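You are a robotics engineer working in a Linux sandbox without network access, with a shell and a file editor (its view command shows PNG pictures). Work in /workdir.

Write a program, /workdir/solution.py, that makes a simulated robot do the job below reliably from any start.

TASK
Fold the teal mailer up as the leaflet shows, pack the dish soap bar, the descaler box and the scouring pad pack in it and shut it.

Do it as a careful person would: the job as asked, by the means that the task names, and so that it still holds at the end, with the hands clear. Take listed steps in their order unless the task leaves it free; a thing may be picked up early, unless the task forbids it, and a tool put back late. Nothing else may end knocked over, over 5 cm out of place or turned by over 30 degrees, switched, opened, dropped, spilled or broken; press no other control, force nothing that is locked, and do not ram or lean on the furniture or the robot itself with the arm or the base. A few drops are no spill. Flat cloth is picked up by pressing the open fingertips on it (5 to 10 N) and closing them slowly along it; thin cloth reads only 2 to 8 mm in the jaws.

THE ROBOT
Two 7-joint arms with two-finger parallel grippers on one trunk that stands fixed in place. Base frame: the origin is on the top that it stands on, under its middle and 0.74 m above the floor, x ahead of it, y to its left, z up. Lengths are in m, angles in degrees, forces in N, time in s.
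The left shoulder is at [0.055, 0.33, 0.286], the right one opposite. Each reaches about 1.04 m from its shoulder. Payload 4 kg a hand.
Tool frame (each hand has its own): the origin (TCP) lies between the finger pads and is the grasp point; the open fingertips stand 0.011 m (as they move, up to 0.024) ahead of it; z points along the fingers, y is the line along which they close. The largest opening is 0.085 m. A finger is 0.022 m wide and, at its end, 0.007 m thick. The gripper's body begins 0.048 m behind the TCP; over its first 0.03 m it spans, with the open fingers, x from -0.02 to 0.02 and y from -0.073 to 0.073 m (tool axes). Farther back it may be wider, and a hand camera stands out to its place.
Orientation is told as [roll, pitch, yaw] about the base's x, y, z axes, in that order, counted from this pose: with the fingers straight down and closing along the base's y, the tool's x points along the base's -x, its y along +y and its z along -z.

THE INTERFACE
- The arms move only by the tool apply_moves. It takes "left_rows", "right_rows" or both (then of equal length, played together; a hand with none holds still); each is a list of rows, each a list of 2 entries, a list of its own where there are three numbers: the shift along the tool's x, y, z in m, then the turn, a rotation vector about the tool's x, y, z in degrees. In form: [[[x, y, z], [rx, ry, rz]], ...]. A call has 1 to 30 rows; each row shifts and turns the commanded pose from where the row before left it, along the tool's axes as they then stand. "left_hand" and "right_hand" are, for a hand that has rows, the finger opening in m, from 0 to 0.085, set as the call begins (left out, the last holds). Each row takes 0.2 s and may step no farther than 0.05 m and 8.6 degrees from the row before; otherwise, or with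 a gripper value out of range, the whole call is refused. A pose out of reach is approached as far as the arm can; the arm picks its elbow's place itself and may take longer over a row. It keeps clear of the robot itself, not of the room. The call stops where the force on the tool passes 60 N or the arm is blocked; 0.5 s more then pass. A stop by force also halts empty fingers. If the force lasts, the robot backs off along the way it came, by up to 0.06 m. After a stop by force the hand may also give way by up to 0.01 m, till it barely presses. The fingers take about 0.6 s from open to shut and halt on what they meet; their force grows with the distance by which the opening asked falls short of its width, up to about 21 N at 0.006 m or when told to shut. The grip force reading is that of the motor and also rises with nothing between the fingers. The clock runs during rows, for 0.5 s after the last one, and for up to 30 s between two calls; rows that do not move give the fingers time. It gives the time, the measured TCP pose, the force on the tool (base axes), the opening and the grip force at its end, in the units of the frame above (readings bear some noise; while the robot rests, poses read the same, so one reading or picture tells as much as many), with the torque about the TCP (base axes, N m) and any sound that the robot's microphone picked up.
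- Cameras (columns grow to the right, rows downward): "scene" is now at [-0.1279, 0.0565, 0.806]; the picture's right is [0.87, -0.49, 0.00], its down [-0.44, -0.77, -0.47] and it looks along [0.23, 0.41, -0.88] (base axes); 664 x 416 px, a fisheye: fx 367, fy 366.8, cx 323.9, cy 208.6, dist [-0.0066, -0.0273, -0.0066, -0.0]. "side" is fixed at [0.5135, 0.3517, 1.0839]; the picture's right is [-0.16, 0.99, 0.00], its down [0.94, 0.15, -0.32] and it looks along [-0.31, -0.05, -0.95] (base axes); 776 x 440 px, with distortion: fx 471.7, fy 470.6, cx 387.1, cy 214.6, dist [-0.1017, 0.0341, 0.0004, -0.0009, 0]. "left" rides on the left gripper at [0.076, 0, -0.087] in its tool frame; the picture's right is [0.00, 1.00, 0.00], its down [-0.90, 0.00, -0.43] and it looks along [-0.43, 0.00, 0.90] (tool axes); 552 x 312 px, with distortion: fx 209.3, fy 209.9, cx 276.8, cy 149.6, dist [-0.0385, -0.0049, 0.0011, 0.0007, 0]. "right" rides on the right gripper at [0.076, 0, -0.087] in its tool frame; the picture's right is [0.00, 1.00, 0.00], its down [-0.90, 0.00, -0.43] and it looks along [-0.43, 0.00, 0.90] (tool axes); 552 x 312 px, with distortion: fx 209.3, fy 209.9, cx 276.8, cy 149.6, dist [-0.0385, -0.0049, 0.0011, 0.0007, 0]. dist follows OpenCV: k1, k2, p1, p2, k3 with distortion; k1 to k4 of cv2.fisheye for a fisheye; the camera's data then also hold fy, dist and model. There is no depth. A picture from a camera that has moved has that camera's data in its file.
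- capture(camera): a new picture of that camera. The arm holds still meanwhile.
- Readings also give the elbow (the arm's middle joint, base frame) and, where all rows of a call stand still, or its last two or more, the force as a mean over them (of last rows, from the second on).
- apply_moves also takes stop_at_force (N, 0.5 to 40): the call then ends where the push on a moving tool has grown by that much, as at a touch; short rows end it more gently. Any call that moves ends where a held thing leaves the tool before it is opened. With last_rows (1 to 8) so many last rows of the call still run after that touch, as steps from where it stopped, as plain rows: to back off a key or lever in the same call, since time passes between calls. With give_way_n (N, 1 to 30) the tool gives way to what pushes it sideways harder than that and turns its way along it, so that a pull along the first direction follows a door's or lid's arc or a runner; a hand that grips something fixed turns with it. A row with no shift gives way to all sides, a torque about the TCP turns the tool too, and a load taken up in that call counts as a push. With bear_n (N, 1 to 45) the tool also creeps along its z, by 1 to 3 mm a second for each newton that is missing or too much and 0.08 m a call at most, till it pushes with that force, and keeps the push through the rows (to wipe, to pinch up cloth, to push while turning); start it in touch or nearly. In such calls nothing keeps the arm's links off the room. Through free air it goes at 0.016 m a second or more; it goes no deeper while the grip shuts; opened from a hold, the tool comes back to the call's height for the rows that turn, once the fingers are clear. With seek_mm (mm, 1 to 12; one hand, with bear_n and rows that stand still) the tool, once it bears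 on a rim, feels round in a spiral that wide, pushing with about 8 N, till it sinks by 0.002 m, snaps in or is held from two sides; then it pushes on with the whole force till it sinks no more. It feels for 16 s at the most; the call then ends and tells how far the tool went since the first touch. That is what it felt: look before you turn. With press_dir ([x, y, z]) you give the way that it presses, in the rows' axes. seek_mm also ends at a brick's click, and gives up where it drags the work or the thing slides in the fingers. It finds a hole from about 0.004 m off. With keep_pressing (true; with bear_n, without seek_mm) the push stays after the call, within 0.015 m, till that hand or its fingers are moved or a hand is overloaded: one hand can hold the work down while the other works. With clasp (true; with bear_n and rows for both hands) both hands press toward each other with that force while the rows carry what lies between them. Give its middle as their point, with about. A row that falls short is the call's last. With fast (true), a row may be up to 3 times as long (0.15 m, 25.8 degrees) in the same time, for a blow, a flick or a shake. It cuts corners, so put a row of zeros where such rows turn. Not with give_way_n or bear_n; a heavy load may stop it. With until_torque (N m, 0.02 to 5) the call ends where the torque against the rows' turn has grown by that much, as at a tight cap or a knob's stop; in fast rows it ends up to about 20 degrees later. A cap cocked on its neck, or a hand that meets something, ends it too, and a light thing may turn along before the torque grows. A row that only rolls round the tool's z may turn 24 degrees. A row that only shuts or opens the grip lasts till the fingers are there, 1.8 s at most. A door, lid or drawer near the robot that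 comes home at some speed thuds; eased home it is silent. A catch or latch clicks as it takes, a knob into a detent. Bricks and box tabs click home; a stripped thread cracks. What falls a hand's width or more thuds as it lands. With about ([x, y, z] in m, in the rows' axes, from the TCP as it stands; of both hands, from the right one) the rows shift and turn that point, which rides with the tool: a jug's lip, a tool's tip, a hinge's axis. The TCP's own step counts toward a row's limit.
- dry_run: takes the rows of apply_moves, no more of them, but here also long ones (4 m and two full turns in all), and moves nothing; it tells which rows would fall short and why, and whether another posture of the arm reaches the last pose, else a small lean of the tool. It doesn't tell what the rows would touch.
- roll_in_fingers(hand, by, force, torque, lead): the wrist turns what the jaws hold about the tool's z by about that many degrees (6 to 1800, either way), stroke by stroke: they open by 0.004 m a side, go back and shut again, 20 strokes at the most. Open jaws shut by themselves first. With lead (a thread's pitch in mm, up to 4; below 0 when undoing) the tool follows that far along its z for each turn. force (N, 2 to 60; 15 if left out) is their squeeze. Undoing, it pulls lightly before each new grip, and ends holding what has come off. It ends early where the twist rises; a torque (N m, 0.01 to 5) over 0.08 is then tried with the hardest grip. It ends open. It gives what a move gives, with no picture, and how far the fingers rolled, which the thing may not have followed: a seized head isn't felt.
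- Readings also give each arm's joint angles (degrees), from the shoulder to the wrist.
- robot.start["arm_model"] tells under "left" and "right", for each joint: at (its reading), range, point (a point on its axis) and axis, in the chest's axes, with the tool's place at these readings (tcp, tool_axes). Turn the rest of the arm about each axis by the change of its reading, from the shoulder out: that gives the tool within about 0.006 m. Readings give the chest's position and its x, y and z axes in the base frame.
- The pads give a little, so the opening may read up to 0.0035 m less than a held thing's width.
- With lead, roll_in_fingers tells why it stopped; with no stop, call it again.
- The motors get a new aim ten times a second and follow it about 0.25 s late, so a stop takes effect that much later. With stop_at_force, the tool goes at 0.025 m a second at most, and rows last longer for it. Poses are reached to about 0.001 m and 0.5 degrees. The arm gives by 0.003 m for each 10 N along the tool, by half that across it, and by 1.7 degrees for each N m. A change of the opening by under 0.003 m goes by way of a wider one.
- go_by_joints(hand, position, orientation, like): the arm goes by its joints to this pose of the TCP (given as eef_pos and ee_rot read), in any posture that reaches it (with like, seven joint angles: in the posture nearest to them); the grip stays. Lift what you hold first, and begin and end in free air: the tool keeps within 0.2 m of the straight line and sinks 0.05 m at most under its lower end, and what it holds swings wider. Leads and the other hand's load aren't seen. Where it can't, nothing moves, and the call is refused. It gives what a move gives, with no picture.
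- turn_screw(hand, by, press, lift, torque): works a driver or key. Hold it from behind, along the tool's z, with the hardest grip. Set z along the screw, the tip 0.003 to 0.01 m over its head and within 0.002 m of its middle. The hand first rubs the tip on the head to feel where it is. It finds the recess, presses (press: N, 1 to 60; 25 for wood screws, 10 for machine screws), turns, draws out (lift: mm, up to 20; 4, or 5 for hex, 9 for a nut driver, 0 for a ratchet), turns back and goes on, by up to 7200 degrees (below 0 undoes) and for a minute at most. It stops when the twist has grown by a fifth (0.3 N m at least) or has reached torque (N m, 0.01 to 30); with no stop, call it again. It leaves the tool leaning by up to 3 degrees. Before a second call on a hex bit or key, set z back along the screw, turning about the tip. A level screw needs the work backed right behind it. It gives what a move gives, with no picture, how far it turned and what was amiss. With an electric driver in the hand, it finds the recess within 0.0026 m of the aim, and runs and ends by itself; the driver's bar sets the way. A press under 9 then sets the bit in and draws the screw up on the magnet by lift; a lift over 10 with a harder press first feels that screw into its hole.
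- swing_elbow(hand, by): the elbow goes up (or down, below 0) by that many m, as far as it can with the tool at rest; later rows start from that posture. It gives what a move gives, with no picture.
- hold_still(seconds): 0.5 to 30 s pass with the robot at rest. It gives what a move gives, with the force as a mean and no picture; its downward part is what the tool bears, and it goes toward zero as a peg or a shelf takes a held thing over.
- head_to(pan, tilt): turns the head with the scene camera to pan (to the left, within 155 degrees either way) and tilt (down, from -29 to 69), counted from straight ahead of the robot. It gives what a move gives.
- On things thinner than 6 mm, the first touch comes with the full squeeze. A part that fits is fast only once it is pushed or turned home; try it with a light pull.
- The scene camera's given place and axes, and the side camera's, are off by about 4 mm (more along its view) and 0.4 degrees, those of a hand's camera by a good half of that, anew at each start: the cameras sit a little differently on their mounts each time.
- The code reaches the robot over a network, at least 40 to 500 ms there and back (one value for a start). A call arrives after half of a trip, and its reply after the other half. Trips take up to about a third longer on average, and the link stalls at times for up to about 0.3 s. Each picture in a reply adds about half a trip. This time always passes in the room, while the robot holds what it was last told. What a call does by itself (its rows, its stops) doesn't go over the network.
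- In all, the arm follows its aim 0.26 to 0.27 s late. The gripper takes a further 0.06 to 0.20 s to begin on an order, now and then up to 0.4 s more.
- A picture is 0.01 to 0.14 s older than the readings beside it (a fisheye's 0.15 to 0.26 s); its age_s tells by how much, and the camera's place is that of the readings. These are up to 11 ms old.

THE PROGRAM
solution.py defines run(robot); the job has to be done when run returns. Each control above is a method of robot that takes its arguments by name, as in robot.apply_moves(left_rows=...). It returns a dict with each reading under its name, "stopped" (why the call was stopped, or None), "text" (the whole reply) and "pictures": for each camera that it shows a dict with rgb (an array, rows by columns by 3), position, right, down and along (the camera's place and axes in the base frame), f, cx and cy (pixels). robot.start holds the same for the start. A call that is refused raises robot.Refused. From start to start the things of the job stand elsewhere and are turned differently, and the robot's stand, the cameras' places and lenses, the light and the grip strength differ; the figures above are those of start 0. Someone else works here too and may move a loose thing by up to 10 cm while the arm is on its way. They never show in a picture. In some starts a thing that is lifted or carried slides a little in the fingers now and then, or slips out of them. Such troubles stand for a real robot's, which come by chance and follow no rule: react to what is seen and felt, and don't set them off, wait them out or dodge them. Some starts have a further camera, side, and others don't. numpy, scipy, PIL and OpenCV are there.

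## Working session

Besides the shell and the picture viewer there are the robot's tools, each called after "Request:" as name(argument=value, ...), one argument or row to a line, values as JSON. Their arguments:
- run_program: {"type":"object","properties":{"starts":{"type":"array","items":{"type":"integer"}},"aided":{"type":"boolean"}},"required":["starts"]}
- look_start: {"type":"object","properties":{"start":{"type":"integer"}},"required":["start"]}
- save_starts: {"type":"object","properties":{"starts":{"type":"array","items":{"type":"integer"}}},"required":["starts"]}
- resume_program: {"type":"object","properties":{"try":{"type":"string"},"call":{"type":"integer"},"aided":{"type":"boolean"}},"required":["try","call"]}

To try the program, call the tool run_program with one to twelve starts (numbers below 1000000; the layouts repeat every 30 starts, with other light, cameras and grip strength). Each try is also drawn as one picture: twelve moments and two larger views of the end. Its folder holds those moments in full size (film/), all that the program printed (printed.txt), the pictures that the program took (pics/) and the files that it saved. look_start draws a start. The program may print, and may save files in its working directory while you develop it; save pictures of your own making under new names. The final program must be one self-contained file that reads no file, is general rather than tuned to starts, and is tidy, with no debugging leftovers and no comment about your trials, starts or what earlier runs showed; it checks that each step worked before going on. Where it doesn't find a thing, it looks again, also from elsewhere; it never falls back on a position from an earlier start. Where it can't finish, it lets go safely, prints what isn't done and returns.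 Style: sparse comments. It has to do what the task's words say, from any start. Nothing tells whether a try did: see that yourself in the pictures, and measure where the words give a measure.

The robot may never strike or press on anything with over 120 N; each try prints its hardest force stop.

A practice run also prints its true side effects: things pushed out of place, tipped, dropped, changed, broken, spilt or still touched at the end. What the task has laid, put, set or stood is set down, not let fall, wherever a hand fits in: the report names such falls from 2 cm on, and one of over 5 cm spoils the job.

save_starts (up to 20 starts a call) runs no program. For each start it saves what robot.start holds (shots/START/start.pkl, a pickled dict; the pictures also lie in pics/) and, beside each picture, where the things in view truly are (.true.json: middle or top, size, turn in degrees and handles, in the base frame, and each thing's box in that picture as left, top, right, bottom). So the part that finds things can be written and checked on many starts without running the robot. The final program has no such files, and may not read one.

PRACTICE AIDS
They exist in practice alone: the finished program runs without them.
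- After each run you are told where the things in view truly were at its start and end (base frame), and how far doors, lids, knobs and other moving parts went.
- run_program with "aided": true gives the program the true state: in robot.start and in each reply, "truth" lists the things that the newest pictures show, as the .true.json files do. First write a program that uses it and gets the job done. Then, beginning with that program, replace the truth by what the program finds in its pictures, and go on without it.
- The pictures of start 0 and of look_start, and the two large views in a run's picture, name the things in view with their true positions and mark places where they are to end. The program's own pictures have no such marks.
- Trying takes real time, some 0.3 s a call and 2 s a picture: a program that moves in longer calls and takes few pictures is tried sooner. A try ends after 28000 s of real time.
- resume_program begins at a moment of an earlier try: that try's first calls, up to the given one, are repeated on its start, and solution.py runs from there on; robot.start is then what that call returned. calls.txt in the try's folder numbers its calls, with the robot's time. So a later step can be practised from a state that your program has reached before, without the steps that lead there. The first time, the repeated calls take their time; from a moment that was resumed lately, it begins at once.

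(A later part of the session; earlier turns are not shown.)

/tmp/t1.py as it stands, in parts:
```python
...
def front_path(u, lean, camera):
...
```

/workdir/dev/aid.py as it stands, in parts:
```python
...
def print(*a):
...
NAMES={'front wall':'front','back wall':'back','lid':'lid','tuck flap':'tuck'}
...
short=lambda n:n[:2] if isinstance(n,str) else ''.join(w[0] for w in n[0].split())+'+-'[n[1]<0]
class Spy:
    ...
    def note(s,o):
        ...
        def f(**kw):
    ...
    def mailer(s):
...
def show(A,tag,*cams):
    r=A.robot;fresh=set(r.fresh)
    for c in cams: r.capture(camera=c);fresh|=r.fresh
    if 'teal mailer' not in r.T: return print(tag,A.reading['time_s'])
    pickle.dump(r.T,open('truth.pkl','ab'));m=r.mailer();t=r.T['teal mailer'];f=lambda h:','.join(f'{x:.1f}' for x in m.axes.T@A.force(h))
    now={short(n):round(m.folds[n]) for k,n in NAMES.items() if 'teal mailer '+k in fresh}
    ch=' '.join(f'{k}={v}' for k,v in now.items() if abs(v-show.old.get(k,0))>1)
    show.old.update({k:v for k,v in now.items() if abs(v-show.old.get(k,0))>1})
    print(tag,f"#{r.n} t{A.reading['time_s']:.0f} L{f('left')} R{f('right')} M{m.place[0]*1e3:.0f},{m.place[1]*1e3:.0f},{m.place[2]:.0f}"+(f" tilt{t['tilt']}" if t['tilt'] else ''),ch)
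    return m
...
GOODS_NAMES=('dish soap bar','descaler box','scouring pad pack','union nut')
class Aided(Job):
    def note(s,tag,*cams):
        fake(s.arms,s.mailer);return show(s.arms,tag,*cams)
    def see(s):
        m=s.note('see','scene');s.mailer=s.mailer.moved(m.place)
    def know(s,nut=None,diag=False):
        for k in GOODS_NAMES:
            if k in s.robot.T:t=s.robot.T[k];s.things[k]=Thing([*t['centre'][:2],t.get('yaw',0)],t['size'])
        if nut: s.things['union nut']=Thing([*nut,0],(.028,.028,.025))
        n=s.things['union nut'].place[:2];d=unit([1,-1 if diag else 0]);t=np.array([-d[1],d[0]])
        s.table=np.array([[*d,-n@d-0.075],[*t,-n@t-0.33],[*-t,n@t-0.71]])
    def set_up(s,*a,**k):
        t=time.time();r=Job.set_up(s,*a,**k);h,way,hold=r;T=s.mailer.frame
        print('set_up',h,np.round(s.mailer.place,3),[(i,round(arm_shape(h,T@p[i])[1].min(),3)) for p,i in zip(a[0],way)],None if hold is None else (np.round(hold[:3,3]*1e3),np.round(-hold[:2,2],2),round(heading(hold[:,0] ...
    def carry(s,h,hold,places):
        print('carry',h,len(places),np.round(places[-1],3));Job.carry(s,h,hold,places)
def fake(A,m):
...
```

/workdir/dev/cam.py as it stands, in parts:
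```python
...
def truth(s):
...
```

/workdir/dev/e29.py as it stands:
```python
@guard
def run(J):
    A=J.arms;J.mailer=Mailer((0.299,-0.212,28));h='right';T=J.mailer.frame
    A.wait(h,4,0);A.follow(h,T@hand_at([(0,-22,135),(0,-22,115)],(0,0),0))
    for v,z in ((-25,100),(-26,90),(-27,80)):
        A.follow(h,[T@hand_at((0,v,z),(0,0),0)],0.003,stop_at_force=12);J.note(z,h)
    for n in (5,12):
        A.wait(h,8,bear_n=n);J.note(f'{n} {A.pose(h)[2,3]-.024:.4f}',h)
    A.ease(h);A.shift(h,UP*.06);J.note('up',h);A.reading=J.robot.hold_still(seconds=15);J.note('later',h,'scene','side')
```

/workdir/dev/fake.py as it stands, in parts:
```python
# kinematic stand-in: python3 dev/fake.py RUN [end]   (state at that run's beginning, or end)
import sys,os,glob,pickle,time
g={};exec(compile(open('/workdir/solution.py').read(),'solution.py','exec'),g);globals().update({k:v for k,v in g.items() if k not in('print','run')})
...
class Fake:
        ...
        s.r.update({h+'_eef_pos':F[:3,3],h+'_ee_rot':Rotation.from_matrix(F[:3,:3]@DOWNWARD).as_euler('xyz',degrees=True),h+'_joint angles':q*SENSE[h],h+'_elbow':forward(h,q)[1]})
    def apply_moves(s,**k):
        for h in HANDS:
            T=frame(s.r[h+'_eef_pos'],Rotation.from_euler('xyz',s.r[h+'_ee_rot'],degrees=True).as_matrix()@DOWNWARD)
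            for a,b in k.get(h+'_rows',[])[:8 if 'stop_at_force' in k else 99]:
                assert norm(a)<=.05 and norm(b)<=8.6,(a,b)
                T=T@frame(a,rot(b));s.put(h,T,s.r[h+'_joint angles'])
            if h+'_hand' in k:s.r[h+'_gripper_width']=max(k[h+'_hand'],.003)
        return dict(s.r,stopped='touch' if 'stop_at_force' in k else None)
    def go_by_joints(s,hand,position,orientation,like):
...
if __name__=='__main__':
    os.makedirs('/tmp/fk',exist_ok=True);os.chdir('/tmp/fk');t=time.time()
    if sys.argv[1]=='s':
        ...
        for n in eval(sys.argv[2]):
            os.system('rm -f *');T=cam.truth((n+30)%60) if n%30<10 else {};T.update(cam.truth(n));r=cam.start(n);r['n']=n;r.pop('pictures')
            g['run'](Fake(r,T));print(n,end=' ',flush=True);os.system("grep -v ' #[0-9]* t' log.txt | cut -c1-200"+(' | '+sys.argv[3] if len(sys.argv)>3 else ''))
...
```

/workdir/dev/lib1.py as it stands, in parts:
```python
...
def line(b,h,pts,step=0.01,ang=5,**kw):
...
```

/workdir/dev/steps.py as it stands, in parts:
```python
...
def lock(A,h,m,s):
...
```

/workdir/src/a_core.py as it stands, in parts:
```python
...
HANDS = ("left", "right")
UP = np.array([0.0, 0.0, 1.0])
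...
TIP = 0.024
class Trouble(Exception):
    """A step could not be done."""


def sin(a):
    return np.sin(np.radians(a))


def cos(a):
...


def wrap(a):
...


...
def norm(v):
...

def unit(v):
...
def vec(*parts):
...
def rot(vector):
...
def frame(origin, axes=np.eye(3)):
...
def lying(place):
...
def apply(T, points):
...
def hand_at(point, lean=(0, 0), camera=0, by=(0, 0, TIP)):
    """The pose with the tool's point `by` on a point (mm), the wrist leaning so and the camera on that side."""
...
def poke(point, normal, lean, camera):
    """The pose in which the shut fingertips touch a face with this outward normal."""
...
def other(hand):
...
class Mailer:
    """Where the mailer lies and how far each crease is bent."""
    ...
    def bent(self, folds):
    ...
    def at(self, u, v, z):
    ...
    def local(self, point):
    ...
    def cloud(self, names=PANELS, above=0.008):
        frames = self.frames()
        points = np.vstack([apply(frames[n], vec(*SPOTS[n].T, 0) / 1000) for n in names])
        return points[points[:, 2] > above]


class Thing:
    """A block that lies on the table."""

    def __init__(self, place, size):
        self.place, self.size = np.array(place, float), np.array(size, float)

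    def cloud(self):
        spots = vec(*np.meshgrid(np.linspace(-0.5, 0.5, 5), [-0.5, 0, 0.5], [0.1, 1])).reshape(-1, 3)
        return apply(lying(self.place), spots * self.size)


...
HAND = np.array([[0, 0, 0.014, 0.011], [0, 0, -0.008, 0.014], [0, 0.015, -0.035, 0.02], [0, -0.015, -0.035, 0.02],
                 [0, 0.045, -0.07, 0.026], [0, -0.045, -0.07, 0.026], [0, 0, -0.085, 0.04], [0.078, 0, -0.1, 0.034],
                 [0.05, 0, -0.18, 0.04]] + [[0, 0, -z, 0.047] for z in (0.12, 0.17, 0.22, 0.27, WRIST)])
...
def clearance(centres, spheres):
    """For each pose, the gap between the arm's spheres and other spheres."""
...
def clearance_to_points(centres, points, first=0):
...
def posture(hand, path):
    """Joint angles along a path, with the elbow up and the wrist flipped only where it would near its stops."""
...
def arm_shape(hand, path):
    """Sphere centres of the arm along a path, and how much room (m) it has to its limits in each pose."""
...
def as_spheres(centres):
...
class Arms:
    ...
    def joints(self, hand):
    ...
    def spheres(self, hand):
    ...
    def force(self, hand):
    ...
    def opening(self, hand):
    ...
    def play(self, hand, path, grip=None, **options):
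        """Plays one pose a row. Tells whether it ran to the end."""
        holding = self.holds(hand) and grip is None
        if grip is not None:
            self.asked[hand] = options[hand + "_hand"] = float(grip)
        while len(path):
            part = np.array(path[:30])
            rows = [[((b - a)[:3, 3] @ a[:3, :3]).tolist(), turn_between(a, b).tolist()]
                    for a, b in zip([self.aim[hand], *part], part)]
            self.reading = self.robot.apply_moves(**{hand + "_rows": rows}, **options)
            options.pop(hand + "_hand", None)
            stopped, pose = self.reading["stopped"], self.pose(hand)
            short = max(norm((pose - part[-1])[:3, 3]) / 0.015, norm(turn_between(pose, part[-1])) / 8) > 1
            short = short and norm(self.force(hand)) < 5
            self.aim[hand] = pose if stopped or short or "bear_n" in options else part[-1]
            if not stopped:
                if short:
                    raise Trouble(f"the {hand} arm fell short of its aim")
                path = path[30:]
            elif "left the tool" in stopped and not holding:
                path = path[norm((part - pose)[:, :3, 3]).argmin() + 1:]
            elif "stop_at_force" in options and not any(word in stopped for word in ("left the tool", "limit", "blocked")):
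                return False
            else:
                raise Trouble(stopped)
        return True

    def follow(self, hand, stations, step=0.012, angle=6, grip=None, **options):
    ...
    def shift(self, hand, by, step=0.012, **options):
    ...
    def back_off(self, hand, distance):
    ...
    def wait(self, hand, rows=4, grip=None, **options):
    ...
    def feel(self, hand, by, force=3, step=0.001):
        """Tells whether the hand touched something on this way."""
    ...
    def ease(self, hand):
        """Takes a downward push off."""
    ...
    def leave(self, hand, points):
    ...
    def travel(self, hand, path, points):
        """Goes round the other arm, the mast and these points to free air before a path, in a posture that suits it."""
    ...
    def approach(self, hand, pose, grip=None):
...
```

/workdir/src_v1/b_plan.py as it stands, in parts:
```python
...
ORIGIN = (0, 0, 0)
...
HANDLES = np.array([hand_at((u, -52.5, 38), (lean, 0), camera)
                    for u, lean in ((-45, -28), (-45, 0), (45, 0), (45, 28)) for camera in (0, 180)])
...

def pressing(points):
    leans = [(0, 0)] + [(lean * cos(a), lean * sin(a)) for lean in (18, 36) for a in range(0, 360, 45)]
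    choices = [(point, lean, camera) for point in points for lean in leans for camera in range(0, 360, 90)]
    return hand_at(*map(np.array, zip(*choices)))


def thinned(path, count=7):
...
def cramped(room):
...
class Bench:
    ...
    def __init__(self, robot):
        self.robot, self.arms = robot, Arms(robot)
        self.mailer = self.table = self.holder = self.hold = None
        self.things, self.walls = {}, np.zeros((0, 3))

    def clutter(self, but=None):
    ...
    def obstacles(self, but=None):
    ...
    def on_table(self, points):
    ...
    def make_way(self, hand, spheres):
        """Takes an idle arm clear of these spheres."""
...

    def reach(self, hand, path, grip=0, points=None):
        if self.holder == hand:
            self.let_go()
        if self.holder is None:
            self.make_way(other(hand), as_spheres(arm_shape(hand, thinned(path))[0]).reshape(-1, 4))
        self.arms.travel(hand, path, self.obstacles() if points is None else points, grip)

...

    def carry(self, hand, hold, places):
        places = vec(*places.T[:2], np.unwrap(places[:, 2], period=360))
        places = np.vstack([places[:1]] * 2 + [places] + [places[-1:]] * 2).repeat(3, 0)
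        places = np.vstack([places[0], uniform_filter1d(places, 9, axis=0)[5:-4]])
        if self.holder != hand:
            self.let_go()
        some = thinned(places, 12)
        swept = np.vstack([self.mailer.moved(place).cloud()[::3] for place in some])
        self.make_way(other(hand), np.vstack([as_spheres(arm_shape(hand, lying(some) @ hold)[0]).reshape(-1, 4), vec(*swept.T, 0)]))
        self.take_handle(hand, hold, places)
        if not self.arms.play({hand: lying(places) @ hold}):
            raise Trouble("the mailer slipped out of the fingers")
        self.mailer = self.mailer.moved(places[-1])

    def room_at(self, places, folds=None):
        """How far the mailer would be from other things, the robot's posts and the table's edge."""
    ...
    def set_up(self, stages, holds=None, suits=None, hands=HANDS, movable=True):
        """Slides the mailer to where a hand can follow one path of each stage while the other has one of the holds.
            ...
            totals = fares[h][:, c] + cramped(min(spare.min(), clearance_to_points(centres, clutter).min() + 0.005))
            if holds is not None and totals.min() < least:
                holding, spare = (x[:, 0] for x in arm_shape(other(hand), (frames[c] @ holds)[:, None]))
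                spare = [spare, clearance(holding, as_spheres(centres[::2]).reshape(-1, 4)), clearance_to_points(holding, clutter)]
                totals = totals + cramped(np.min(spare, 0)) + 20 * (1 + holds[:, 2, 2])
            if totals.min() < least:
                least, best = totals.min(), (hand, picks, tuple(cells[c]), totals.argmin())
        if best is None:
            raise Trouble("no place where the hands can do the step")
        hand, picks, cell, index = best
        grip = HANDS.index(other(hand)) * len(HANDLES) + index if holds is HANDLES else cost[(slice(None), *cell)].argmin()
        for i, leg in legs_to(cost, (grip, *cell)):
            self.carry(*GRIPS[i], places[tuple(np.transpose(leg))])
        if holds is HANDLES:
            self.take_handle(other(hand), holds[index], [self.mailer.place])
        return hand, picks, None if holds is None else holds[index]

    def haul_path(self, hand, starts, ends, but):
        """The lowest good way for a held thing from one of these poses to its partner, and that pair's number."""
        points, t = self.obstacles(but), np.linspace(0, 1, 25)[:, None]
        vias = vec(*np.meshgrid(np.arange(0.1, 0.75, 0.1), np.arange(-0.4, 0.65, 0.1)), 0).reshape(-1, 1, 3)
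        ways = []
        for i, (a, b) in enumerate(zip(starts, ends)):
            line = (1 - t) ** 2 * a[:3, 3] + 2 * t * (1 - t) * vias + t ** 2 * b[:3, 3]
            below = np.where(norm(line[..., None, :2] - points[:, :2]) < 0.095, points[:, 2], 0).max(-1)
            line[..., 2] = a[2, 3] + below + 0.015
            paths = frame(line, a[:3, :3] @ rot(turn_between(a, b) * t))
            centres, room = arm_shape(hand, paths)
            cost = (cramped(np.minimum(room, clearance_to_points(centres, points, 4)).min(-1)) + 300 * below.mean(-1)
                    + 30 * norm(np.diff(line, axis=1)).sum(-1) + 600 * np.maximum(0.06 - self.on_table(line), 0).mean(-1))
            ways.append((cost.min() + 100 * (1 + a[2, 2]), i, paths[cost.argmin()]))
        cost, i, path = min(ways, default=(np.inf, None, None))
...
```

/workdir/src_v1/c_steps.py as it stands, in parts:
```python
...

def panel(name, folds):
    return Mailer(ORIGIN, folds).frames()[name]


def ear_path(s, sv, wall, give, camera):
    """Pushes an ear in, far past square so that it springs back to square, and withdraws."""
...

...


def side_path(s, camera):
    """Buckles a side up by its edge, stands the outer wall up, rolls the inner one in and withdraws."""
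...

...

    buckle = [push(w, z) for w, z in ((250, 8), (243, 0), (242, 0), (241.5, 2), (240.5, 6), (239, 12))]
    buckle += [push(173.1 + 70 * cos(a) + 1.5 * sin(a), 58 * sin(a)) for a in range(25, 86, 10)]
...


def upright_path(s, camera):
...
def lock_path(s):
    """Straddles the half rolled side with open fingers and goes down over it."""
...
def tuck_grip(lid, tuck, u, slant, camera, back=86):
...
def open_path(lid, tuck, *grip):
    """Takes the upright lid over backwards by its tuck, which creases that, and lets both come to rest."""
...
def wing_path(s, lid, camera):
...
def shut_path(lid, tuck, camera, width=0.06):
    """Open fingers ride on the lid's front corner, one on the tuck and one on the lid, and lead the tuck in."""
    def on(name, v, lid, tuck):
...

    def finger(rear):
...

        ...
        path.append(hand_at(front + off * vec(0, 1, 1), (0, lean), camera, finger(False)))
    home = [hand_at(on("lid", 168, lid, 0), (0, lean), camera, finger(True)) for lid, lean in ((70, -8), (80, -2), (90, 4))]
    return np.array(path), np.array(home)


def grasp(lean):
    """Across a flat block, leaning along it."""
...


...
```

```bash
cd /workdir && python3 - <<'E'
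s=open('src/a_core.py').read()
s=s.replace('''elif "stop_at_force" in options and not any(word in stopped for word in ("left the tool", "limit", "blocked")):''','''elif "as much as was asked" in stopped:''')
s=s.replace('''        return points[points[:, 2] > above]
''','''        return points[points[:, 2] > above]

    def distance(self, to):
        return norm((self.place - to.place)[:2]) + 0.002 * abs(wrap(self.place[2] - to.place[2]))
''')
open('src/a_core.py','w').write(s)

s=open('src/b_plan.py').read()
s=s.replace('''def pressing(points):
    leans = [(0, 0)] + [(lean * cos(a), lean * sin(a)) for lean in (18, 36) for a in range(0, 360, 45)]
    choices = [(point, lean, camera) for point in points for lean in leans for camera in range(0, 360, 90)]
    return hand_at(*map(np.array, zip(*choices)))
''','''def pointing(points):
    leans = [(0, 0)] + [(lean * cos(a), lean * sin(a)) for lean in (18, 36) for a in range(0, 360, 45)]
    choices = [(point, lean, camera) for point in points for lean in leans for camera in range(0, 360, 90)]
    return hand_at(*map(np.array, zip(*choices)))


def pressing(points, shapes):
    """Ways to hold the mailer down on one of these points, clear of it in all these shapes."""
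    holds, swept = pointing(points), np.vstack([Mailer(ORIGIN, folds).cloud() for folds in shapes])
    return holds[clearance_to_points(apply(holds, HAND[:, :3]), swept) > 0.008]
''')
s=s.replace('''        self.mailer = self.table = self.holder = self.hold = None''','''        self.mailer = self.table = self.holder = self.hold = self.worker = None''')
a=s.index('    def reach(self');b=s.index('    def carry(self')
s=s[:a]+'''    def stand_back(self, hand):
        """Points a hand's camera at the mailer, and gets the free arms out of the head's line of sight."""
        arms, points = self.arms, self.obstacles()
        poses = (self.mailer.frame @ pointing([(0, 30, 40)]) @ frame([0, 0, -0.25]))[:, None]
        sight = np.linspace([*self.mailer.at(0, 30, 60), 0.12], [0, 0, 0.8, 0], 12)
        if self.holder is None:
            self.make_way(other(hand), sight)
        centres, room = (x[:, 0] for x in arm_shape(hand, poses))
        room = np.min([room, clearance(centres, arms.spheres(other(hand))) - 0.02, clearance_to_points(centres, points) - 0.03], 0)
        cost = cramped(room) - 1000 * np.minimum(clearance(centres, sight), 0.04) + np.abs(posture(hand, poses)[:, 0] - arms.joints(hand)).max(-1) / 4
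        arms.travel(hand, poses[cost.argmin()], points)

    def come(self, hand, path, but=None):
        if self.holder == hand:
            self.let_go()
        if self.holder is None:
            self.make_way(other(hand), as_spheres(arm_shape(hand, thinned(path))[0]).reshape(-1, 4))
        self.worker = hand
        self.arms.travel(hand, path, self.obstacles(but))

    def confirm(self):
        expected = self.mailer
        self.see()
        if self.mailer.distance(expected) > 0.03:
            raise Trouble("the mailer is not where it was")

    def reach(self, hand, path, grip=0):
        """Brings a hand to the start of a path in the mailer's frame."""
        self.come(hand, self.mailer.frame @ path)
        if self.holder is None:
            self.confirm()
        self.arms.approach(hand, self.mailer.frame @ path[0], grip)

    def trace(self, hand, path, *pace, **options):
        return self.arms.follow(hand, self.mailer.frame @ path, *pace, **options)

    def release(self, hand):
        arms = self.arms
        if arms.holds(hand):
            if arms.opening(hand) > 0.03:
                arms.feel(hand, -arms.aim[hand][2, 3] * UP, 3, 0.004)
            arms.wait(hand, 3, np.clip(arms.opening(hand) + 0.015, 0.04, 0.085))
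            arms.ease(hand)
            arms.back_off(hand, 0.062)
        arms.leave(hand, self.obstacles())

    def let_go(self):
        hand, self.holder, self.hold = self.holder, None, None
        if hand:
            self.release(hand)

    def grip_card(self, hand):
        self.arms.wait(hand, 4, 0)
        if not 0.0015 < self.arms.opening(hand) < 0.006:
            raise Trouble("the fingers did not get hold of the card")

    def pinch(self, hand, path, aside=(0, 0, 0)):
        """Takes hold of card from its edge; aside is where that edge may be off the grip's plane."""
        above = frame(aside) @ path[0] @ frame([[0, 0, -0.058], [0, 0, -0.015]])
        self.reach(hand, np.vstack([above, path]), 0.075)
        self.trace(hand, [above[1], path[0]])
        self.grip_card(hand)

    def take_handle(self, hand, hold, places):
        if self.holder != hand or not np.allclose(self.hold, hold):
            self.let_go()
            self.pinch(hand, np.linalg.inv(self.mailer.frame) @ lying(places) @ hold, (0, -0.011, 0))
            self.holder, self.hold = hand, hold
            self.mailer = self.mailer.bent({"front": 90})

    def hold_down(self, hand, hold):
        self.let_go()
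        self.reach(hand, frame([0.008 * UP]) @ hold)
        self.holder, self.hold = hand, hold
        self.arms.wait(hand, 10, bear_n=30, keep_pressing=True, press_dir=(-hold[2, :3]).tolist())
        if self.arms.force(hand)[2] < 15:
            raise Trouble("the hand does not bear on the mailer")

'''+s[b:]
s=s.replace('''        if not self.arms.play({hand: lying(places) @ hold}):
            raise Trouble("the mailer slipped out of the fingers")
''','''        self.arms.follow(hand, lying(places) @ hold, 0.02, 8)
''')
s=s.replace('''            self.take_handle(other(hand), holds[index], [self.mailer.place])
''','''            self.take_handle(other(hand), holds[index], [self.mailer.place])
            self.confirm()
''')
s=s.replace('''        points, t = self.obstacles(but), np.linspace(0, 1, 25)[:, None]
''','''        points, t = self.obstacles(but), np.linspace(0, 1, 25)[:, None]
        low = points[self.on_table(points) > 0]
''').replace("norm(line[..., None, :2] - points[:, :2]) < 0.095, points[:, 2], 0).max(-1)","norm(line[..., None, :2] - low[:, :2]) < 0.095, low[:, 2], 0).max(-1, initial=0)")
s=s.replace('raise Trouble("no place where the hands can do the step")','raise NoRoom("no place where the hands can do the step")')
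open('src/b_plan.py','w').write(s)
s=open('src/a_core.py').read()
s=s.replace('''    """A step could not be done."""
''','''    """A step could not be done."""


class NoRoom(Trouble):
    pass
''')
open('src/a_core.py','w').write(s)

s=open('src/c_steps.py').read()
s=s.replace('''def ear_path(''','''def front_path(u, lean, camera):
    """Buckles the front wall up by its edge, pushes it far past square and lets it come back."""
    def push(w, z):
        return hand_at((u, -w, z + 5 * abs(sin(lean))), (lean, 0), camera, (0.011 * sin(camera), 0, TIP))

    def arc(fold):
        return push(52.5 + 58 * cos(fold) + 1.5 * sin(fold), 1.5 + 58 * sin(fold) - 1.5 * cos(fold))

    buckle = [push(125 + w, z) for w, z in BUCKLE]
    buckle += [push(52.5 + 72.5 * cos(a) + 1.5 * sin(a), 58 * sin(a)) for a in range(25, 90, 8)]
    return tuple(map(np.array, (buckle, [arc(a) for a in np.linspace(95, 146, 8)], [arc(a) for a in (130, 110, 90, 70, 60)])))


def swung(u, camera, fold, r):
    return hand_at((u, 52.5 + r * cos(fold), 1.5 + r * sin(fold)), (0, np.interp(fold, [60, 90, 150], [30, 0, -24])), camera)


def back_path(u, camera):
    """Scoops the overhanging tuck up, lifts it and swings it over the front."""
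    scoop = hand_at([(u, v, z) for v, z in ((305, 8), (305, -20), (286, -20), (278, 0), (268, 45), (262, 60))],
                    (0, 35), camera, (0, -0.03 * cos(camera), 0.019))
    return (scoop, np.array([swung(u, camera, a, 190) for a in range(25, 91, 13)]),
            np.array([swung(u, camera, a, 205) for a in (90, 110, 130, 145)]))


def ear_path(''')
s=s.replace('''def panel(name''','''BUCKLE = ((8, 8), (0, 0), (-1, 0), (-1.5, 2), (-2.5, 6), (-4, 12))


def panel(name''').replace("[push(w, z) for w, z in ((250, 8), (243, 0), (242, 0), (241.5, 2), (240.5, 6), (239, 12))]","[push(243 + w, z) for w, z in BUCKLE]")
s=s.replace('''    home = [hand_at(on("lid", 168, lid, 0), (0, lean), camera, finger(True)) for lid, lean in ((70, -8), (80, -2), (90, 4))]
    return np.array(path), np.array(home)
''','''    return np.array(path + [hand_at(on("lid", 168, 70, 0), (0, -8), camera, finger(True))])


def press_path(camera):
    return np.array([poke(1000 * apply(sheet, [[0, 0.185, -0.0015]])[0], -sheet[:3, 2], (0, 0), camera)
                     for sheet in (panel("lid", {"back": 87, "lid": lid}) for lid in range(45, 96, 5))])
''')
a=s.index('def grasp(')
s=s[:a]+'''def grasp(lean, tilt=0):
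    """Across a flat block, leaning along it and tilted across it."""
    return hand_at((-0.4 * lean, 0, 3 + 11 * abs(sin(lean)) + 0.45 * abs(tilt)), (lean, tilt), 0, (0, 0, 0.022))


UPRIGHT_GRASPS = np.array([grasp(lean) for lean in (0, 12, -12, 24, -24)])
ALL_GRASPS = np.array([grasp(lean, tilt) for tilt in (0, 11, -11) for lean in (0, 12, -12, 24, -24, 36, -36, 48, -48)])
HOVER = frame([0, 0, -0.08])


def side_folds(s, *angles):
    return {(name, s): angle for name, angle in zip(("side", "top", "inner"), angles)}


class Job(Bench):
    def buckle(self, hand, path):
        """Finds the table and a panel's edge, then pushes the edge in and up. Tells how far off the edge was."""
        arms, path = self.arms, self.mailer.frame @ path
        if not arms.feel(hand, -0.011 * UP):
            arms.shift(hand, 0.0035 * UP)
        if not arms.feel(hand, 2 * (path[1] - path[0])[:3, 3] * [1, 1, 0], 4):
            raise Trouble("the card's edge is not where it was seen")
        off = (arms.aim[hand] - path[1])[:3, 3]
        arms.play(hand, frame(off) @ path[2:])
        return frame(off @ self.mailer.axes)

    def raise_front(self):
        paths = [front_path(u, lean, camera) for lean in (0, 15, -15) for u in (35, -35, 70, -70) for camera in (270, 90)]
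        holds = pressing([(u, 35, 3) for u in (-120, -70, 70, 120)], [{"front": a} for a in range(10, 150, 15)])
        hand, (pick,), hold = self.set_up([[np.vstack(path) for path in paths]], holds, movable=False)
        buckle, over, back = paths[pick]
        self.hold_down(other(hand), hold)
        self.reach(hand, np.vstack(paths[pick]))
        if self.mailer.folds["front"] < 15:
            off = self.buckle(hand, buckle)
        else:
            off, over = np.eye(4), np.vstack([buckle[6:], over])
        self.trace(hand, off @ over)
        self.arms.wait(hand, 12)
        self.trace(hand, back)

    def raise_back(self):
        def overhangs(places):
            return self.on_table(apply(lying(places), [(-0.06, 0.262, 0), (0.06, 0.262, 0)])).max(-1) < 0

        def holdable(places):
            return self.on_table(apply(lying(places), [(-0.16, 0, 0), (0.16, 0, 0)])).min(-1) > 0.025

        arms, folds = self.arms, self.mailer.folds
        grips = [(u, camera) for u in (0, -45, 45) for camera in (0, 180)]
        holds = pressing([(-158, 0, 3), (158, 0, 3)], [{"front": 86, "back": a, "lid": 15} for a in range(10, 150, 8)])
        hand, (pick,), hold = self.set_up([[np.vstack(back_path(*grip)) for grip in grips]], holds,
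                                          lambda places: overhangs(places) & holdable(places))
        (u, camera), (scoop, lift, over) = grips[pick], back_path(*grips[pick])
        self.hold_down(other(hand), hold)
        if folds["back"] + folds["lid"] < 20:
            self.reach(hand, np.vstack([scoop, lift, over]), 0.06)
            if not self.trace(hand, scoop[1:3], 0.004, stop_at_force=6):
                raise Trouble("no way under the tuck")
            self.trace(hand, scoop[3:], 0.01)
            self.grip_card(hand)
        else:
            lift = lift[-1:]
            self.pinch(hand, np.vstack([[tuck_grip(folds["lid"], folds["tuck"], u, 0, camera, folds["back"])], over]))
        self.trace(hand, lift, 0.03, 5)
        arms.wait(hand)
        arms.feel(hand, 0.03 * UP)
        r = self.mailer.local(arms.aim[hand][:3, 3] - TIP * UP)[2] - 0.5
        self.trace(hand, [swung(u, camera, a, r - 2 * cos(a)) for a in range(95, 146, 5)], 0.012)
        arms.wait(hand, 12)
        self.note("over r=%.0f" % r, "scene")
        self.trace(hand, [swung(u, camera, a, r - 2) for a in range(140, 89, -5)], 0.02)
        arms.wait(hand, 3, 0.04)
        arms.back_off(hand, 0.062)

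    def set_up_side(self, s):
        stages = [[ear_path(s, 1, self.mailer.folds["back"], 82, camera) for camera in (270, 90)], [ear_path(s, -1, 90, 90, 270)],
                  [side_path(s, camera - 90 * s) for camera in (90, 270)],
                  [[upright_path(s, camera)] for camera in (90, 90 - 90 * s)], [[lock_path(s)]]]
        hand, picks, _ = self.set_up([[np.vstack(path) for path in stage] for stage in stages], HANDLES)
        return hand, [stage[i] for stage, i in zip(stages, picks)]

    def fold_ears(self, s):
        hand, paths = self.set_up_side(s)
        for name, (push, withdraw) in zip(("back ear", "front ear"), paths):
            if self.mailer.folds[name, s] < 60:
                self.reach(hand, push)
                self.trace(hand, push, 0.015, 8)
                self.arms.wait(hand, 8)
                self.trace(hand, withdraw, 0.02)
                self.mailer = self.mailer.bent({(name, s): 90})

    def roll_side(self, s):
        hand, paths = self.set_up_side(s)
        buckle, stand, roll, withdraw = paths[2]
        self.reach(hand, np.vstack(paths[2]))
        if self.mailer.folds["inner", s] < 15:
            stand = self.buckle(hand, buckle) @ stand
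        self.trace(hand, stand)
        self.arms.wait(hand, 5)
        self.trace(hand, roll, 0.01, 4)
        self.arms.wait(hand, 8)
        self.note("rolled")
        self.trace(hand, withdraw)

    def lock_side(self, s):
        arms = self.arms
        hand, (*_, (upright,), (lock,)) = self.set_up_side(s)
        self.reach(hand, upright)
        self.trace(hand, upright, 0.005)
        arms.wait(hand)
        self.trace(hand, upright[:1])
        self.reach(hand, lock, 0.05)
        self.trace(hand, lock[1:-1], 0.01, 4)
        arms.wait(hand, 4, 0.018)
        self.trace(hand, lock[-1:], 0.005)
        for push, grip in ((6, None), (6, 0.008), (18, None), (32, None)):
            arms.wait(hand, 10, grip, bear_n=push)
            if "click" in arms.reading["text"]:
                break
        arms.wait(hand, 3, 0.025)
        arms.ease(hand)
        arms.back_off(hand, 0.08)

    def open_lid(self):
        arms, folds = self.arms, self.mailer.folds
        paths = [open_path(folds["lid"], folds["tuck"], u, slant, camera)
                 for u, slant in ((-45, -20), (0, 0), (45, 20)) for camera in (0, 180)]
        hand, (pick,), _ = self.set_up([[np.vstack(path) for path in paths]], HANDLES,
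                                       lambda places: self.room_at(places, {"lid": -100, "tuck": 100}) > 0.005)
        over, back = paths[pick]
        self.pinch(hand, np.vstack([over, back]))
        self.trace(hand, over)
        arms.wait(hand, 10)
        self.trace(hand, back)
        arms.wait(hand, 3, 0.05)
        arms.back_off(hand, 0.062)

    def ways_to_take(self, hand, name, holds):
        """The poses in which a hand can take a thing, and the grasp that each is."""
        holds = np.repeat(holds, 2, 0)
        poses = lying(self.things[name].place + vec(0, 0, np.resize([0, 180], len(holds)))) @ holds
        fits = self.room_to_grasp(hand, poses, name) > 0
        return poses[fits], holds[fits]

    def room_to_grasp(self, hand, poses, name):
        points = self.obstacles(name)
        centres, room = arm_shape(hand, np.stack([poses @ HOVER, poses], -3))
        tips = clearance_to_points(apply(poses, [(0, 0.033, 0.01), (0, -0.033, 0.01)]), points)
        return np.min([room.min(-1), clearance_to_points(centres, points, 4).min(-1), tips], 0)

    def take(self, hand, name, path):
        """Picks a thing up and carries it along a path."""
        arms, expected = self.arms, self.things[name]
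        self.come(hand, np.array([path[0] @ HOVER, *path]))
        arms.approach(hand, path[0] @ HOVER, 0.066)
        moved = self.see_thing(hand, name).place - expected.place
        moved[2] = wrap(2 * moved[2]) / 2
        if norm(moved * [1, 1, 0.001]) > 0.02:
            raise Trouble(f"the {name} is not where it was")
        pose = lying(expected.place + moved) @ np.linalg.inv(lying(expected.place)) @ path[0]
        arms.follow(hand, [pose @ frame([0, 0, -0.03])], 0.02)
        arms.follow(hand, [pose], 0.005, stop_at_force=5)
        if arms.aim[hand][2, 3] > pose[2, 3] + 0.005:
            raise Trouble(f"the fingers met something above the {name}")
        arms.wait(hand, 4, 0)
        if abs(arms.opening(hand) - expected.size[1]) > 0.008:
            raise Trouble(f"the fingers did not get hold of the {name}")
        arms.shift(hand, 0.012 * UP)
        arms.follow(hand, path[1:-1], 0.03, 8)

    def set_down(self, hand, name, pose):
        arms = self.arms
        arms.follow(hand, [frame(-0.004 * UP) @ pose], 0.002, stop_at_force=3)
        if not arms.holds(hand):
            raise Trouble(f"the {name} slipped out of the fingers")
        arms.wait(hand, 3, arms.opening(hand) + 0.013)
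        arms.back_off(hand, 0.1)

    def move_aside(self, name):
        """Lays a thing where it is out of the mailer's way and easy to take."""
        self.let_go()
        thing = self.things[name]
        spots = vec(*np.meshgrid(np.arange(0, 0.7, 0.03), np.arange(-0.2, 0.7, 0.03), range(0, 360, 30))).reshape(-1, 3)
        taken = np.vstack([self.mailer.cloud(above=-1), self.clutter(name)])
        spots = spots[(self.on_table(spots) > 0.07) & (cKDTree(taken[:, :2]).query(spots[:, :2])[0] > 0.08)]
        easy = [self.room_to_grasp(hand, lying(spots) @ grasp(0), name) for hand in HANDS]
        spots = spots[np.max(easy, 0) > 0.02]
        spots = spots[np.argsort(0.2 * norm((spots - thing.place)[:, :2]) - np.minimum(norm((spots - self.mailer.place)[:, :2]), 0.6))]
        for choice in (UPRIGHT_GRASPS, ALL_GRASPS[:9], ALL_GRASPS):
            for hand in HANDS:
                for start, hold in zip(*self.ways_to_take(hand, name, choice)):
                    fits = spots[self.room_to_grasp(hand, lying(spots) @ hold, name) > 0.005][:60:5]
                    i, path = self.haul_path(hand, [start] * len(fits), lying(fits) @ hold, name)
                    if path is not None:
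                        self.take(hand, name, path)
                        self.set_down(hand, name, path[-1])
                        self.things[name] = Thing(fits[i], thing.size)
                        return
        raise Trouble(f"no way to take the {name}")

    def pack(self, name):
        arms, thing = self.arms, self.things[name]
        spot = frame([0, 0, 0.003 + sum(good.size[2] for good in self.packed.values())], rot([0, 0, -90]))
        ways = {hand: self.ways_to_take(hand, name, UPRIGHT_GRASPS) for hand in HANDS}
        for hand in sorted(HANDS, key=lambda h: ways[h][0][:, 2, 2].min(initial=0)):
            starts, holds = ways[hand]
            if len(holds):
                self.set_up([[frame([0.1 * UP, 0 * UP]) @ end for end in spot @ holds]], hands=[hand])
                i, path = self.haul_path(hand, starts, self.mailer.frame @ spot @ holds, name)
                if path is not None:
                    break
        else:
            return self.move_aside(name)
        self.let_go()
        self.take(hand, name, path)
        self.see()
        end = spot @ frame([-self.see_held(hand, name, holds[i]), 0, 0]) @ holds[i]
        for v in (0, -0.003, 0.003, -0.006, 0.006):
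            self.trace(hand, [frame([0, v, 0.085 - spot[2, 3]]) @ end] * 2)
            self.trace(hand, [frame([0, v, 0.004]) @ end], 0.004, stop_at_force=3)
            if arms.aim[hand][2, 3] < end[2, 3] + 0.015:
                break
        else:
            arms.follow(hand, path[-2:0:-1], 0.03, 8)
            raise Trouble(f"the {name} does not go into the mailer")
        arms.shift(hand, self.mailer.axes @ [0, 0.005, 0.001], 0.002)
        self.set_down(hand, name, self.mailer.frame @ frame([0, v + 0.005, 0]) @ end)
        self.packed[name] = self.things.pop(name)

    def fold_wing(self, s):
        lid, tuck = self.mailer.folds["lid"], self.mailer.folds["tuck"]
        paths = [wing_path(s, lid, camera) for camera in (0, 180)]
        holds = np.array([tuck_grip(lid, tuck, -s * 35, -s * slant, camera) for slant in (0, 15, 28) for camera in (0, 180)])
        hand, (pick,), hold = self.set_up([[np.vstack(path) for path in paths]], holds)
        push, withdraw = paths[pick]
        self.let_go()
        self.pinch(other(hand), [hold])
        self.holder, self.hold = other(hand), hold
        self.reach(hand, push)
        self.trace(hand, push, 0.012, 8)
        self.arms.wait(hand, 10)
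        self.trace(hand, withdraw, 0.02)

    def lead_tuck(self):
        paths = [shut_path(self.mailer.folds["lid"], self.mailer.folds["tuck"], camera) for camera in (0, 180)]
        hand, (pick,), _ = self.set_up([paths])
        self.let_go()
        self.reach(hand, paths[pick], 0.06)
        self.trace(hand, paths[pick], 0.008, 3)
        self.arms.wait(hand, 12)
        self.note("led", hand)
        self.arms.shift(hand, 0.06 * UP, 0.005)

    def press_lid(self):
        paths = [press_path(camera) for camera in range(0, 360, 90)]
        hand, (pick,), _ = self.set_up([paths], hands=sorted(HANDS, key=self.worker.__ne__))
        self.let_go()
        self.reach(hand, paths[pick])
        self.trace(hand, paths[pick], 0.004, stop_at_force=12)
        self.arms.wait(hand, 12, bear_n=12)
        self.note("pressed %.4f" % (self.arms.pose(hand)[2, 3] - TIP), hand)
        self.arms.ease(hand)
        self.arms.shift(hand, 0.05 * UP)

    def make_room(self):
        cloud = cKDTree(self.mailer.cloud(above=-1))
        self.move_aside(min(self.things.keys() & GOODS, key=lambda name: cloud.query(self.things[name].cloud())[0].min()))

    def do(self, what, act, done, *outcomes):
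        """Acts and looks, till the step is done. The outcomes are the folds that may result, the wanted one first."""
        self.doing = what
        for _ in range(6):
            try:
                try:
                    act()
                    self.mailer = self.mailer.bent(outcomes[0] if outcomes else {})
                except NoRoom:
                    self.make_room()
                    continue
            except Trouble as trouble:
                print(f"{what}: {trouble}")
                self.release(self.worker)
                self.let_go()
            self.survey(outcomes)
            if done(self.mailer.folds):
                return
        raise Trouble("it failed again and again")

    def work(self):
        self.do("raising the front wall", self.raise_front, lambda folds: folds["front"] > 65,
                {"front": 84}, {"front": 45}, {"front": 0})
        self.do("raising the back wall", self.raise_back, lambda folds: folds["back"] > 65,
                *({"back": back, "lid": back / 5, "tuck": -back / 5} for back in (84, 45, 0)))
        for s in (1, -1):
            ears = ("back ear", s), ("front ear", s)
            flat, rolled, locked = side_folds(s, 0, 0, 0), side_folds(s, 50, 35, 70), side_folds(s, 90, 80, 100)
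            self.do("folding the ears in", lambda: self.fold_ears(s), lambda folds: min(map(folds.get, ears)) > 60,
                    *(dict(zip(ears, angles)) for angles in ((90, 90), (90, 0), (0, 90), (0, 0))))
            self.do("rolling a side", lambda: self.roll_side(s), lambda folds: folds["side", s] > 30,
                    rolled, side_folds(s, 0, 0, 45), flat)
            self.do("locking a side", lambda: self.lock_side(s), lambda folds: folds["side", s] > 78, locked, rolled)
        self.do("creasing the tuck", self.open_lid, lambda folds: folds["lid"] < -35 and folds["tuck"] > 50,
                {"lid": -55, "tuck": 71}, {"lid": -20, "tuck": 30}, {"lid": 14, "tuck": -16})
        for name in GOODS:
            self.do(f"packing the {name}", lambda: self.pack(name), lambda folds: name in self.packed)
        for s in (1, -1):
            self.do("folding a wing in", lambda: self.fold_wing(s), lambda folds: folds["wing", s] > 75,
                    {("wing", s): 92}, {("wing", s): 45}, {("wing", s): 0})
        shut, led, ajar = {"lid": 92, "tuck": 87}, {"lid": 60, "tuck": 108}, {"lid": 10, "tuck": 72}
        self.do("leading the tuck in", self.lead_tuck, lambda folds: folds["lid"] > 45, led, ajar, {"lid": -55, "tuck": 71})
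        self.do("shutting the lid", self.press_lid, lambda folds: folds["lid"] > 85, shut, led, ajar)
'''
open('src/c_steps.py','w').write(s)
s=open('src/b_plan.py').read()
s=s.replace("ways.append((cost.min() + 100 * (1 + a[2, 2]), i, paths[cost.argmin()]))","ways.append((cost.min() + 100 * (1 + a[2, 2]), i, np.array([a, *paths[cost.argmin()], b])))")
s=s.replace("        self.things, self.walls = {}, np.zeros((0, 3))","        self.things, self.packed, self.walls = {}, {}, np.zeros((0, 3))")
open('src/b_plan.py','w').write(s)
s=open('src/a_core.py').read()
s=s.replace('''class Thing:''','''GOODS = {"dish soap bar": (0.085, 0.046, 0.017), "descaler box": (0.095, 0.045, 0.016), "scouring pad pack": (0.09, 0.048, 0.016)}


class Thing:''')
open('src/a_core.py','w').write(s)
E
python3 - <<'E'
import sys;sys.path.insert(0,'/workdir/dev')
import cam,numpy as np
for k in ('dish soap bar','descaler box','scouring pad pack','teal mailer','union nut'):
    print(k,{tuple(cam.truth(n)[k]['size']) for n in range(40) if k in cam.truth(n)})
print(cam.truth(16)['dish soap bar'],cam.truth(16)['teal mailer']['centre'],cam.truth(16)['teal mailer']['yaw'])
print({k for n in range(40) for k in cam.truth(n) if 'mailer' not in k})
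E
```

```text
dish soap bar {(0.085, 0.046, 0.017)}
descaler box {(0.095, 0.045, 0.016)}
scouring pad pack {(0.09, 0.048, 0.016)}
teal mailer {(0.186, 0.105, 0.003)}
union nut {(0.028, 0.028, 0.025)}
{'name': 'dish soap bar', 'centre': [0.097, 0.098, 0.01], 'size': [0.085, 0.046, 0.017], 'yaw': -8.0, 'tilt': 2, 'foot_top_z': [0.0, 0.021], 'box': [79, -111, 116, -90]} [0.106, -0.12, 0.002] 50.0
{'union nut', 'descaler box', 'scouring pad pack', 'dish soap bar'}
```

```bash
cd /workdir && python3 - <<'E'
s=open('dev/aid.py').read()
a=s.index('class Aided(Job)');b=s.index('    def set_up(s')
s=s[:a]+'''def record(s,tag,cams,**more):
    A=s.arms;P={}
    for c in cams:
        o=s.robot.capture(camera=c)
        if 'pictures' in o:p=dict(o['pictures'][c]);p['rgb']=cv2.imencode('.png',p['rgb'])[1];P[c]=p
    pickle.dump(dict(tag=tag,doing=s.doing,pics=P,reading={a:b for a,b in A.reading.items() if a not in('pictures','truth')},place=s.mailer and s.mailer.place,folds=s.mailer and s.mailer.folds,truth=s.robot.T,packed=list(s.packed),holder=s.holder,**more),open('looks.pkl','ab'))
class Aided(Job):
    doing='start'
    def note(s,tag,*cams):
        fake(s.arms,s.mailer);return show(s.arms,tag,*cams)
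    def see(s,outcomes=()):
        fake(s.arms,s.mailer);cams=['scene']
        for h in HANDS:
            p=apply(np.linalg.inv(s.arms.pose(h)),s.mailer.cloud(above=-1))-[.076,0,-.087]
            if np.mean((np.abs(p[:,1])<1.2*p[:,2])&(p[:,0]<.18*p[:,2])&(p[:,0]>-p[:,2]))>.3:cams.append(h)
        record(s,'see',cams,outcomes=outcomes)
        m=show(s.arms,'  see');s.mailer=s.mailer.moved(m.place).bent({k:m.folds[k] for o in outcomes for k in o})
    def see_thing(s,hand,name):
        record(s,'thing',[hand],name=name)
        if not s.fake:s.know()
        return s.things[name]
    def see_held(s,hand,name,hold):
        record(s,'held',[hand],name=name,hold=hold)
        if s.fake:return 0
        d=apply(hold@np.linalg.inv(s.arms.pose(hand)),[s.robot.T[name]['centre']])[0];print('held',np.round(d*1e3));return d[0]
    def survey(s,outcomes):
        s.stand_back(s.worker);s.see(outcomes)
        if not s.fake:s.know()
    def know(s):
        for k in GOODS_NAMES:
            if k in s.robot.T and k not in s.packed:t=s.robot.T[k];s.things[k]=Thing([*t['centre'][:2],t.get('yaw',0)],t['size'])
    def begin(s):
        A=s.arms;s.fake=type(s.robot._r).__name__=='Fake'
        s.robot.head_to(pan=0,tilt=69);record(s,'first',['scene'])
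        for h in sorted(HANDS,key=lambda h:abs(A.pose(h)[1,3])):
            A.travel(h,[hand_at((420,280 if h=='left' else -300,330),(0,0),0)],np.zeros((0,3)))
        record(s,'home',['scene',*HANDS]);s.mailer=s.robot.mailer();s.know()
        n=s.things['union nut'].place[:2];diag=min(abs(n[0]-x) for x in(.31,.36,.41))>.002;d=unit([1,-1 if diag else 0]);t=np.array([-d[1],d[0]])
        s.table=np.array([[*d,-n@d-0.075],[*t,-n@t-0.375],[*-t,n@t-0.825],[*-d,n@d-0.41]])
        W=[[*(n+d*a+t*.385),z] for a in np.arange(-.6,.5,.03) for z in np.arange(0,.8,.03)]+[[*(n+d*a-t*.83),0] for a in np.arange(-.6,.15,.02)]
        W+=[[*(n-d*(.415+.3*z)+t*a),z] for a in np.arange(-.83,.38,.02) for z in np.arange(0,.4,.04)]
        s.walls=np.array(W)
    def do(s,what,*a):
        print('==',what);Job.do(s,what,*a)
    def move_aside(s,name):
        Job.move_aside(s,name);print('aside',name,np.round(s.things[name].place,2))
'''+s[b:]
s=s.replace("    now={short(n):round(m.folds[n]) for k,n in NAMES.items() if 'teal mailer '+k in fresh}","    now={short(n):round(m.folds[n]) for k,n in NAMES.items() if 'teal mailer '+k in r.T}")
open('dev/aid.py','w').write(s)
open('dev/e30.py','w').write('''@guard
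def run(J):
    J.begin()
    if J.room_at(J.mailer.place)<-0.006 and min(cKDTree(J.mailer.cloud(above=-1)).query(J.things[n].cloud())[0].min() for n in GOODS)<0.006: J.make_room()
    J.work();print('DONE',J.arms.reading['time_s'])
''')
s=open('dev/fake.py').read()
s=s.replace("[:8 if 'stop_at_force' in k else 99]","[:8 if touch else 99]").replace("    def apply_moves(s,**k):\n","    def apply_moves(s,**k):\n        st=[f.name for f in traceback.extract_stack()];touch='feel' in st\n")
s=s.replace("max(k[h+'_hand'],.003)","max(k[h+'_hand'],.003 if 'grip_card' in st else .046 if 'take' in st and 'come' not in st else 0)\n            if h+'_rows' in k:s.r[h+'_wrist_force']=[0,0,k.get('bear_n',0)]")
s=s.replace("stopped='touch' if 'stop_at_force' in k else None","stopped='as much as was asked' if touch else None").replace("import sys,os","import traceback,sys,os")
s=s.replace("T.update(cam.truth(n));","T.update(cam.truth(n));T.setdefault('union nut',dict(centre=[.31,.42 if n==0 else .32,.01],size=[.028,.028,.025]));")
open('dev/fake.py','w').write(s)
E
dev/mk e30; time python3 dev/fake.py s '(20,)' "grep -v ^held"
```

```text
20 == raising the front wall
set_up left [ 0.253 -0.019 93.   ] [(0, 0.078)] (array([-115.,   40.,   26.]), array([0.22, 0.22]), 91) 3.7 s
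== raising the back wall
carry left 23 [  0.278  -0.219 249.   ]
set_up right [  0.278  -0.219 249.   ] [(3, 0.028)] (array([-165.,    0.,   26.]), array([-0.31,  0.  ]), 180) 3.1 s
== folding the ears in
carry right 19 [  0.328  -0.244 429.   ]
set_up left [ 0.328 -0.244 69.   ] [(0, 0.024), (0, 0.024), (0, 0.036), (1, 0.012), (0, 0.086)] (array([-56., -52.,  59.]), array([-0.47, -0.  ]), 180) 2.9 s
== rolling a side
set_up left [ 0.328 -0.244 69.   ] [(0, 0.024), (0, 0.024), (0, 0.036), (1, 0.012), (0, 0.086)] (array([-56., -52.,  59.]), array([-0.47, -0.  ]), 180) 3.3 s
== locking a side
set_up left [ 0.328 -0.244 69.   ] [(0, 0.024), (0, 0.024), (0, 0.036), (1, 0.012), (0, 0.086)] (array([-56., -52.,  59.]), array([-0.47, -0.  ]), 180) 3.1 s
== folding the ears in
carry right 10 [  0.278  -0.219 141.   ]
carry left 5 [  0.253  -0.294 141.   ]
set_up right [  0.253  -0.294 141.   ] [(0, 0.024), (0, 0.018), (0, 0.041), (0, 0.033), (0, 0.065)] (array([ 56., -52.,  59.]), array([ 0.47, -0.  ]), 0) 3.8 s
== rolling a side
set_up right [  0.253  -0.294 141.   ] [(0, 0.024), (0, 0.018), (0, 0.041), (0, 0.033), (0, 0.065)] (array([ 56., -52.,  59.]), array([ 0.47, -0.  ]), 0) 3.7 s
== locking a side
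set_up right [  0.253  -0.294 141.   ] [(0, 0.024), (0, 0.018), (0, 0.041), (0, 0.033), (0, 0.065)] (array([ 56., -52.,  59.]), array([ 0.47, -0.  ]), 0) 3.4 s
== creasing the tuck
carry left 6 [  0.278  -0.194 141.   ]
set_up right [  0.278  -0.194 141.   ] [(1, 0.073)] (array([ 56., -52.,  59.]), array([ 0.47, -0.  ]), 0) 5.9 s
== packing the dish soap bar
set_up left [  0.278  -0.194 141.   ] [(0, 0.082)] None 2.8 s
== packing the descaler box
set_up left [  0.278  -0.194 141.   ] [(0, 0.083)] None 2.9 s
== packing the scouring pad pack
set_up left [  0.278  -0.194 141.   ] [(0, 0.099)] None 3.0 s
== folding a wing in
carry left 8 [  0.303  -0.194 429.   ]
set_up left [ 0.303 -0.194 69.   ] [(0, 0.05)] (array([-35., 136., 169.]), array([-0.  , -0.21]), 0) 2.9 s
== folding a wing in
carry left 4 [  0.303  -0.194 105.   ]
set_up right [  0.303  -0.194 105.   ] [(0, 0.044)] (array([ 35., 136., 169.]), array([-0.  , -0.21]), 0) 3.5 s
== leading the tuck in
carry left 9 [  0.278  -0.194 381.   ]
set_up right [ 0.278 -0.194 21.   ] [(0, 0.048)] None 4.0 s
== shutting the lid
set_up right [ 0.278 -0.194 21.   ] [(1, 0.034)] None 3.3 s
DONE 0.0
64.0 s
real	1m4.795s
user	0m56.082s
sys	0m8.703s
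```

```bash
cd /workdir && sed -i "s#os.makedirs('/tmp/fk',exist_ok=True);os.chdir('/tmp/fk')#D='/tmp/fk%d'%os.getpid();os.makedirs(D);os.chdir(D)#" dev/fake.py && (OMP_NUM_THREADS=1 nohup python3 dev/fake.py s 'range(0,30)' "grep -v -e ^held -e ^set_up -e ^carry -e ^== | tr '\n' ';'; echo" > /tmp/f1.txt 2>&1 &)
```

```text
(no output)
```

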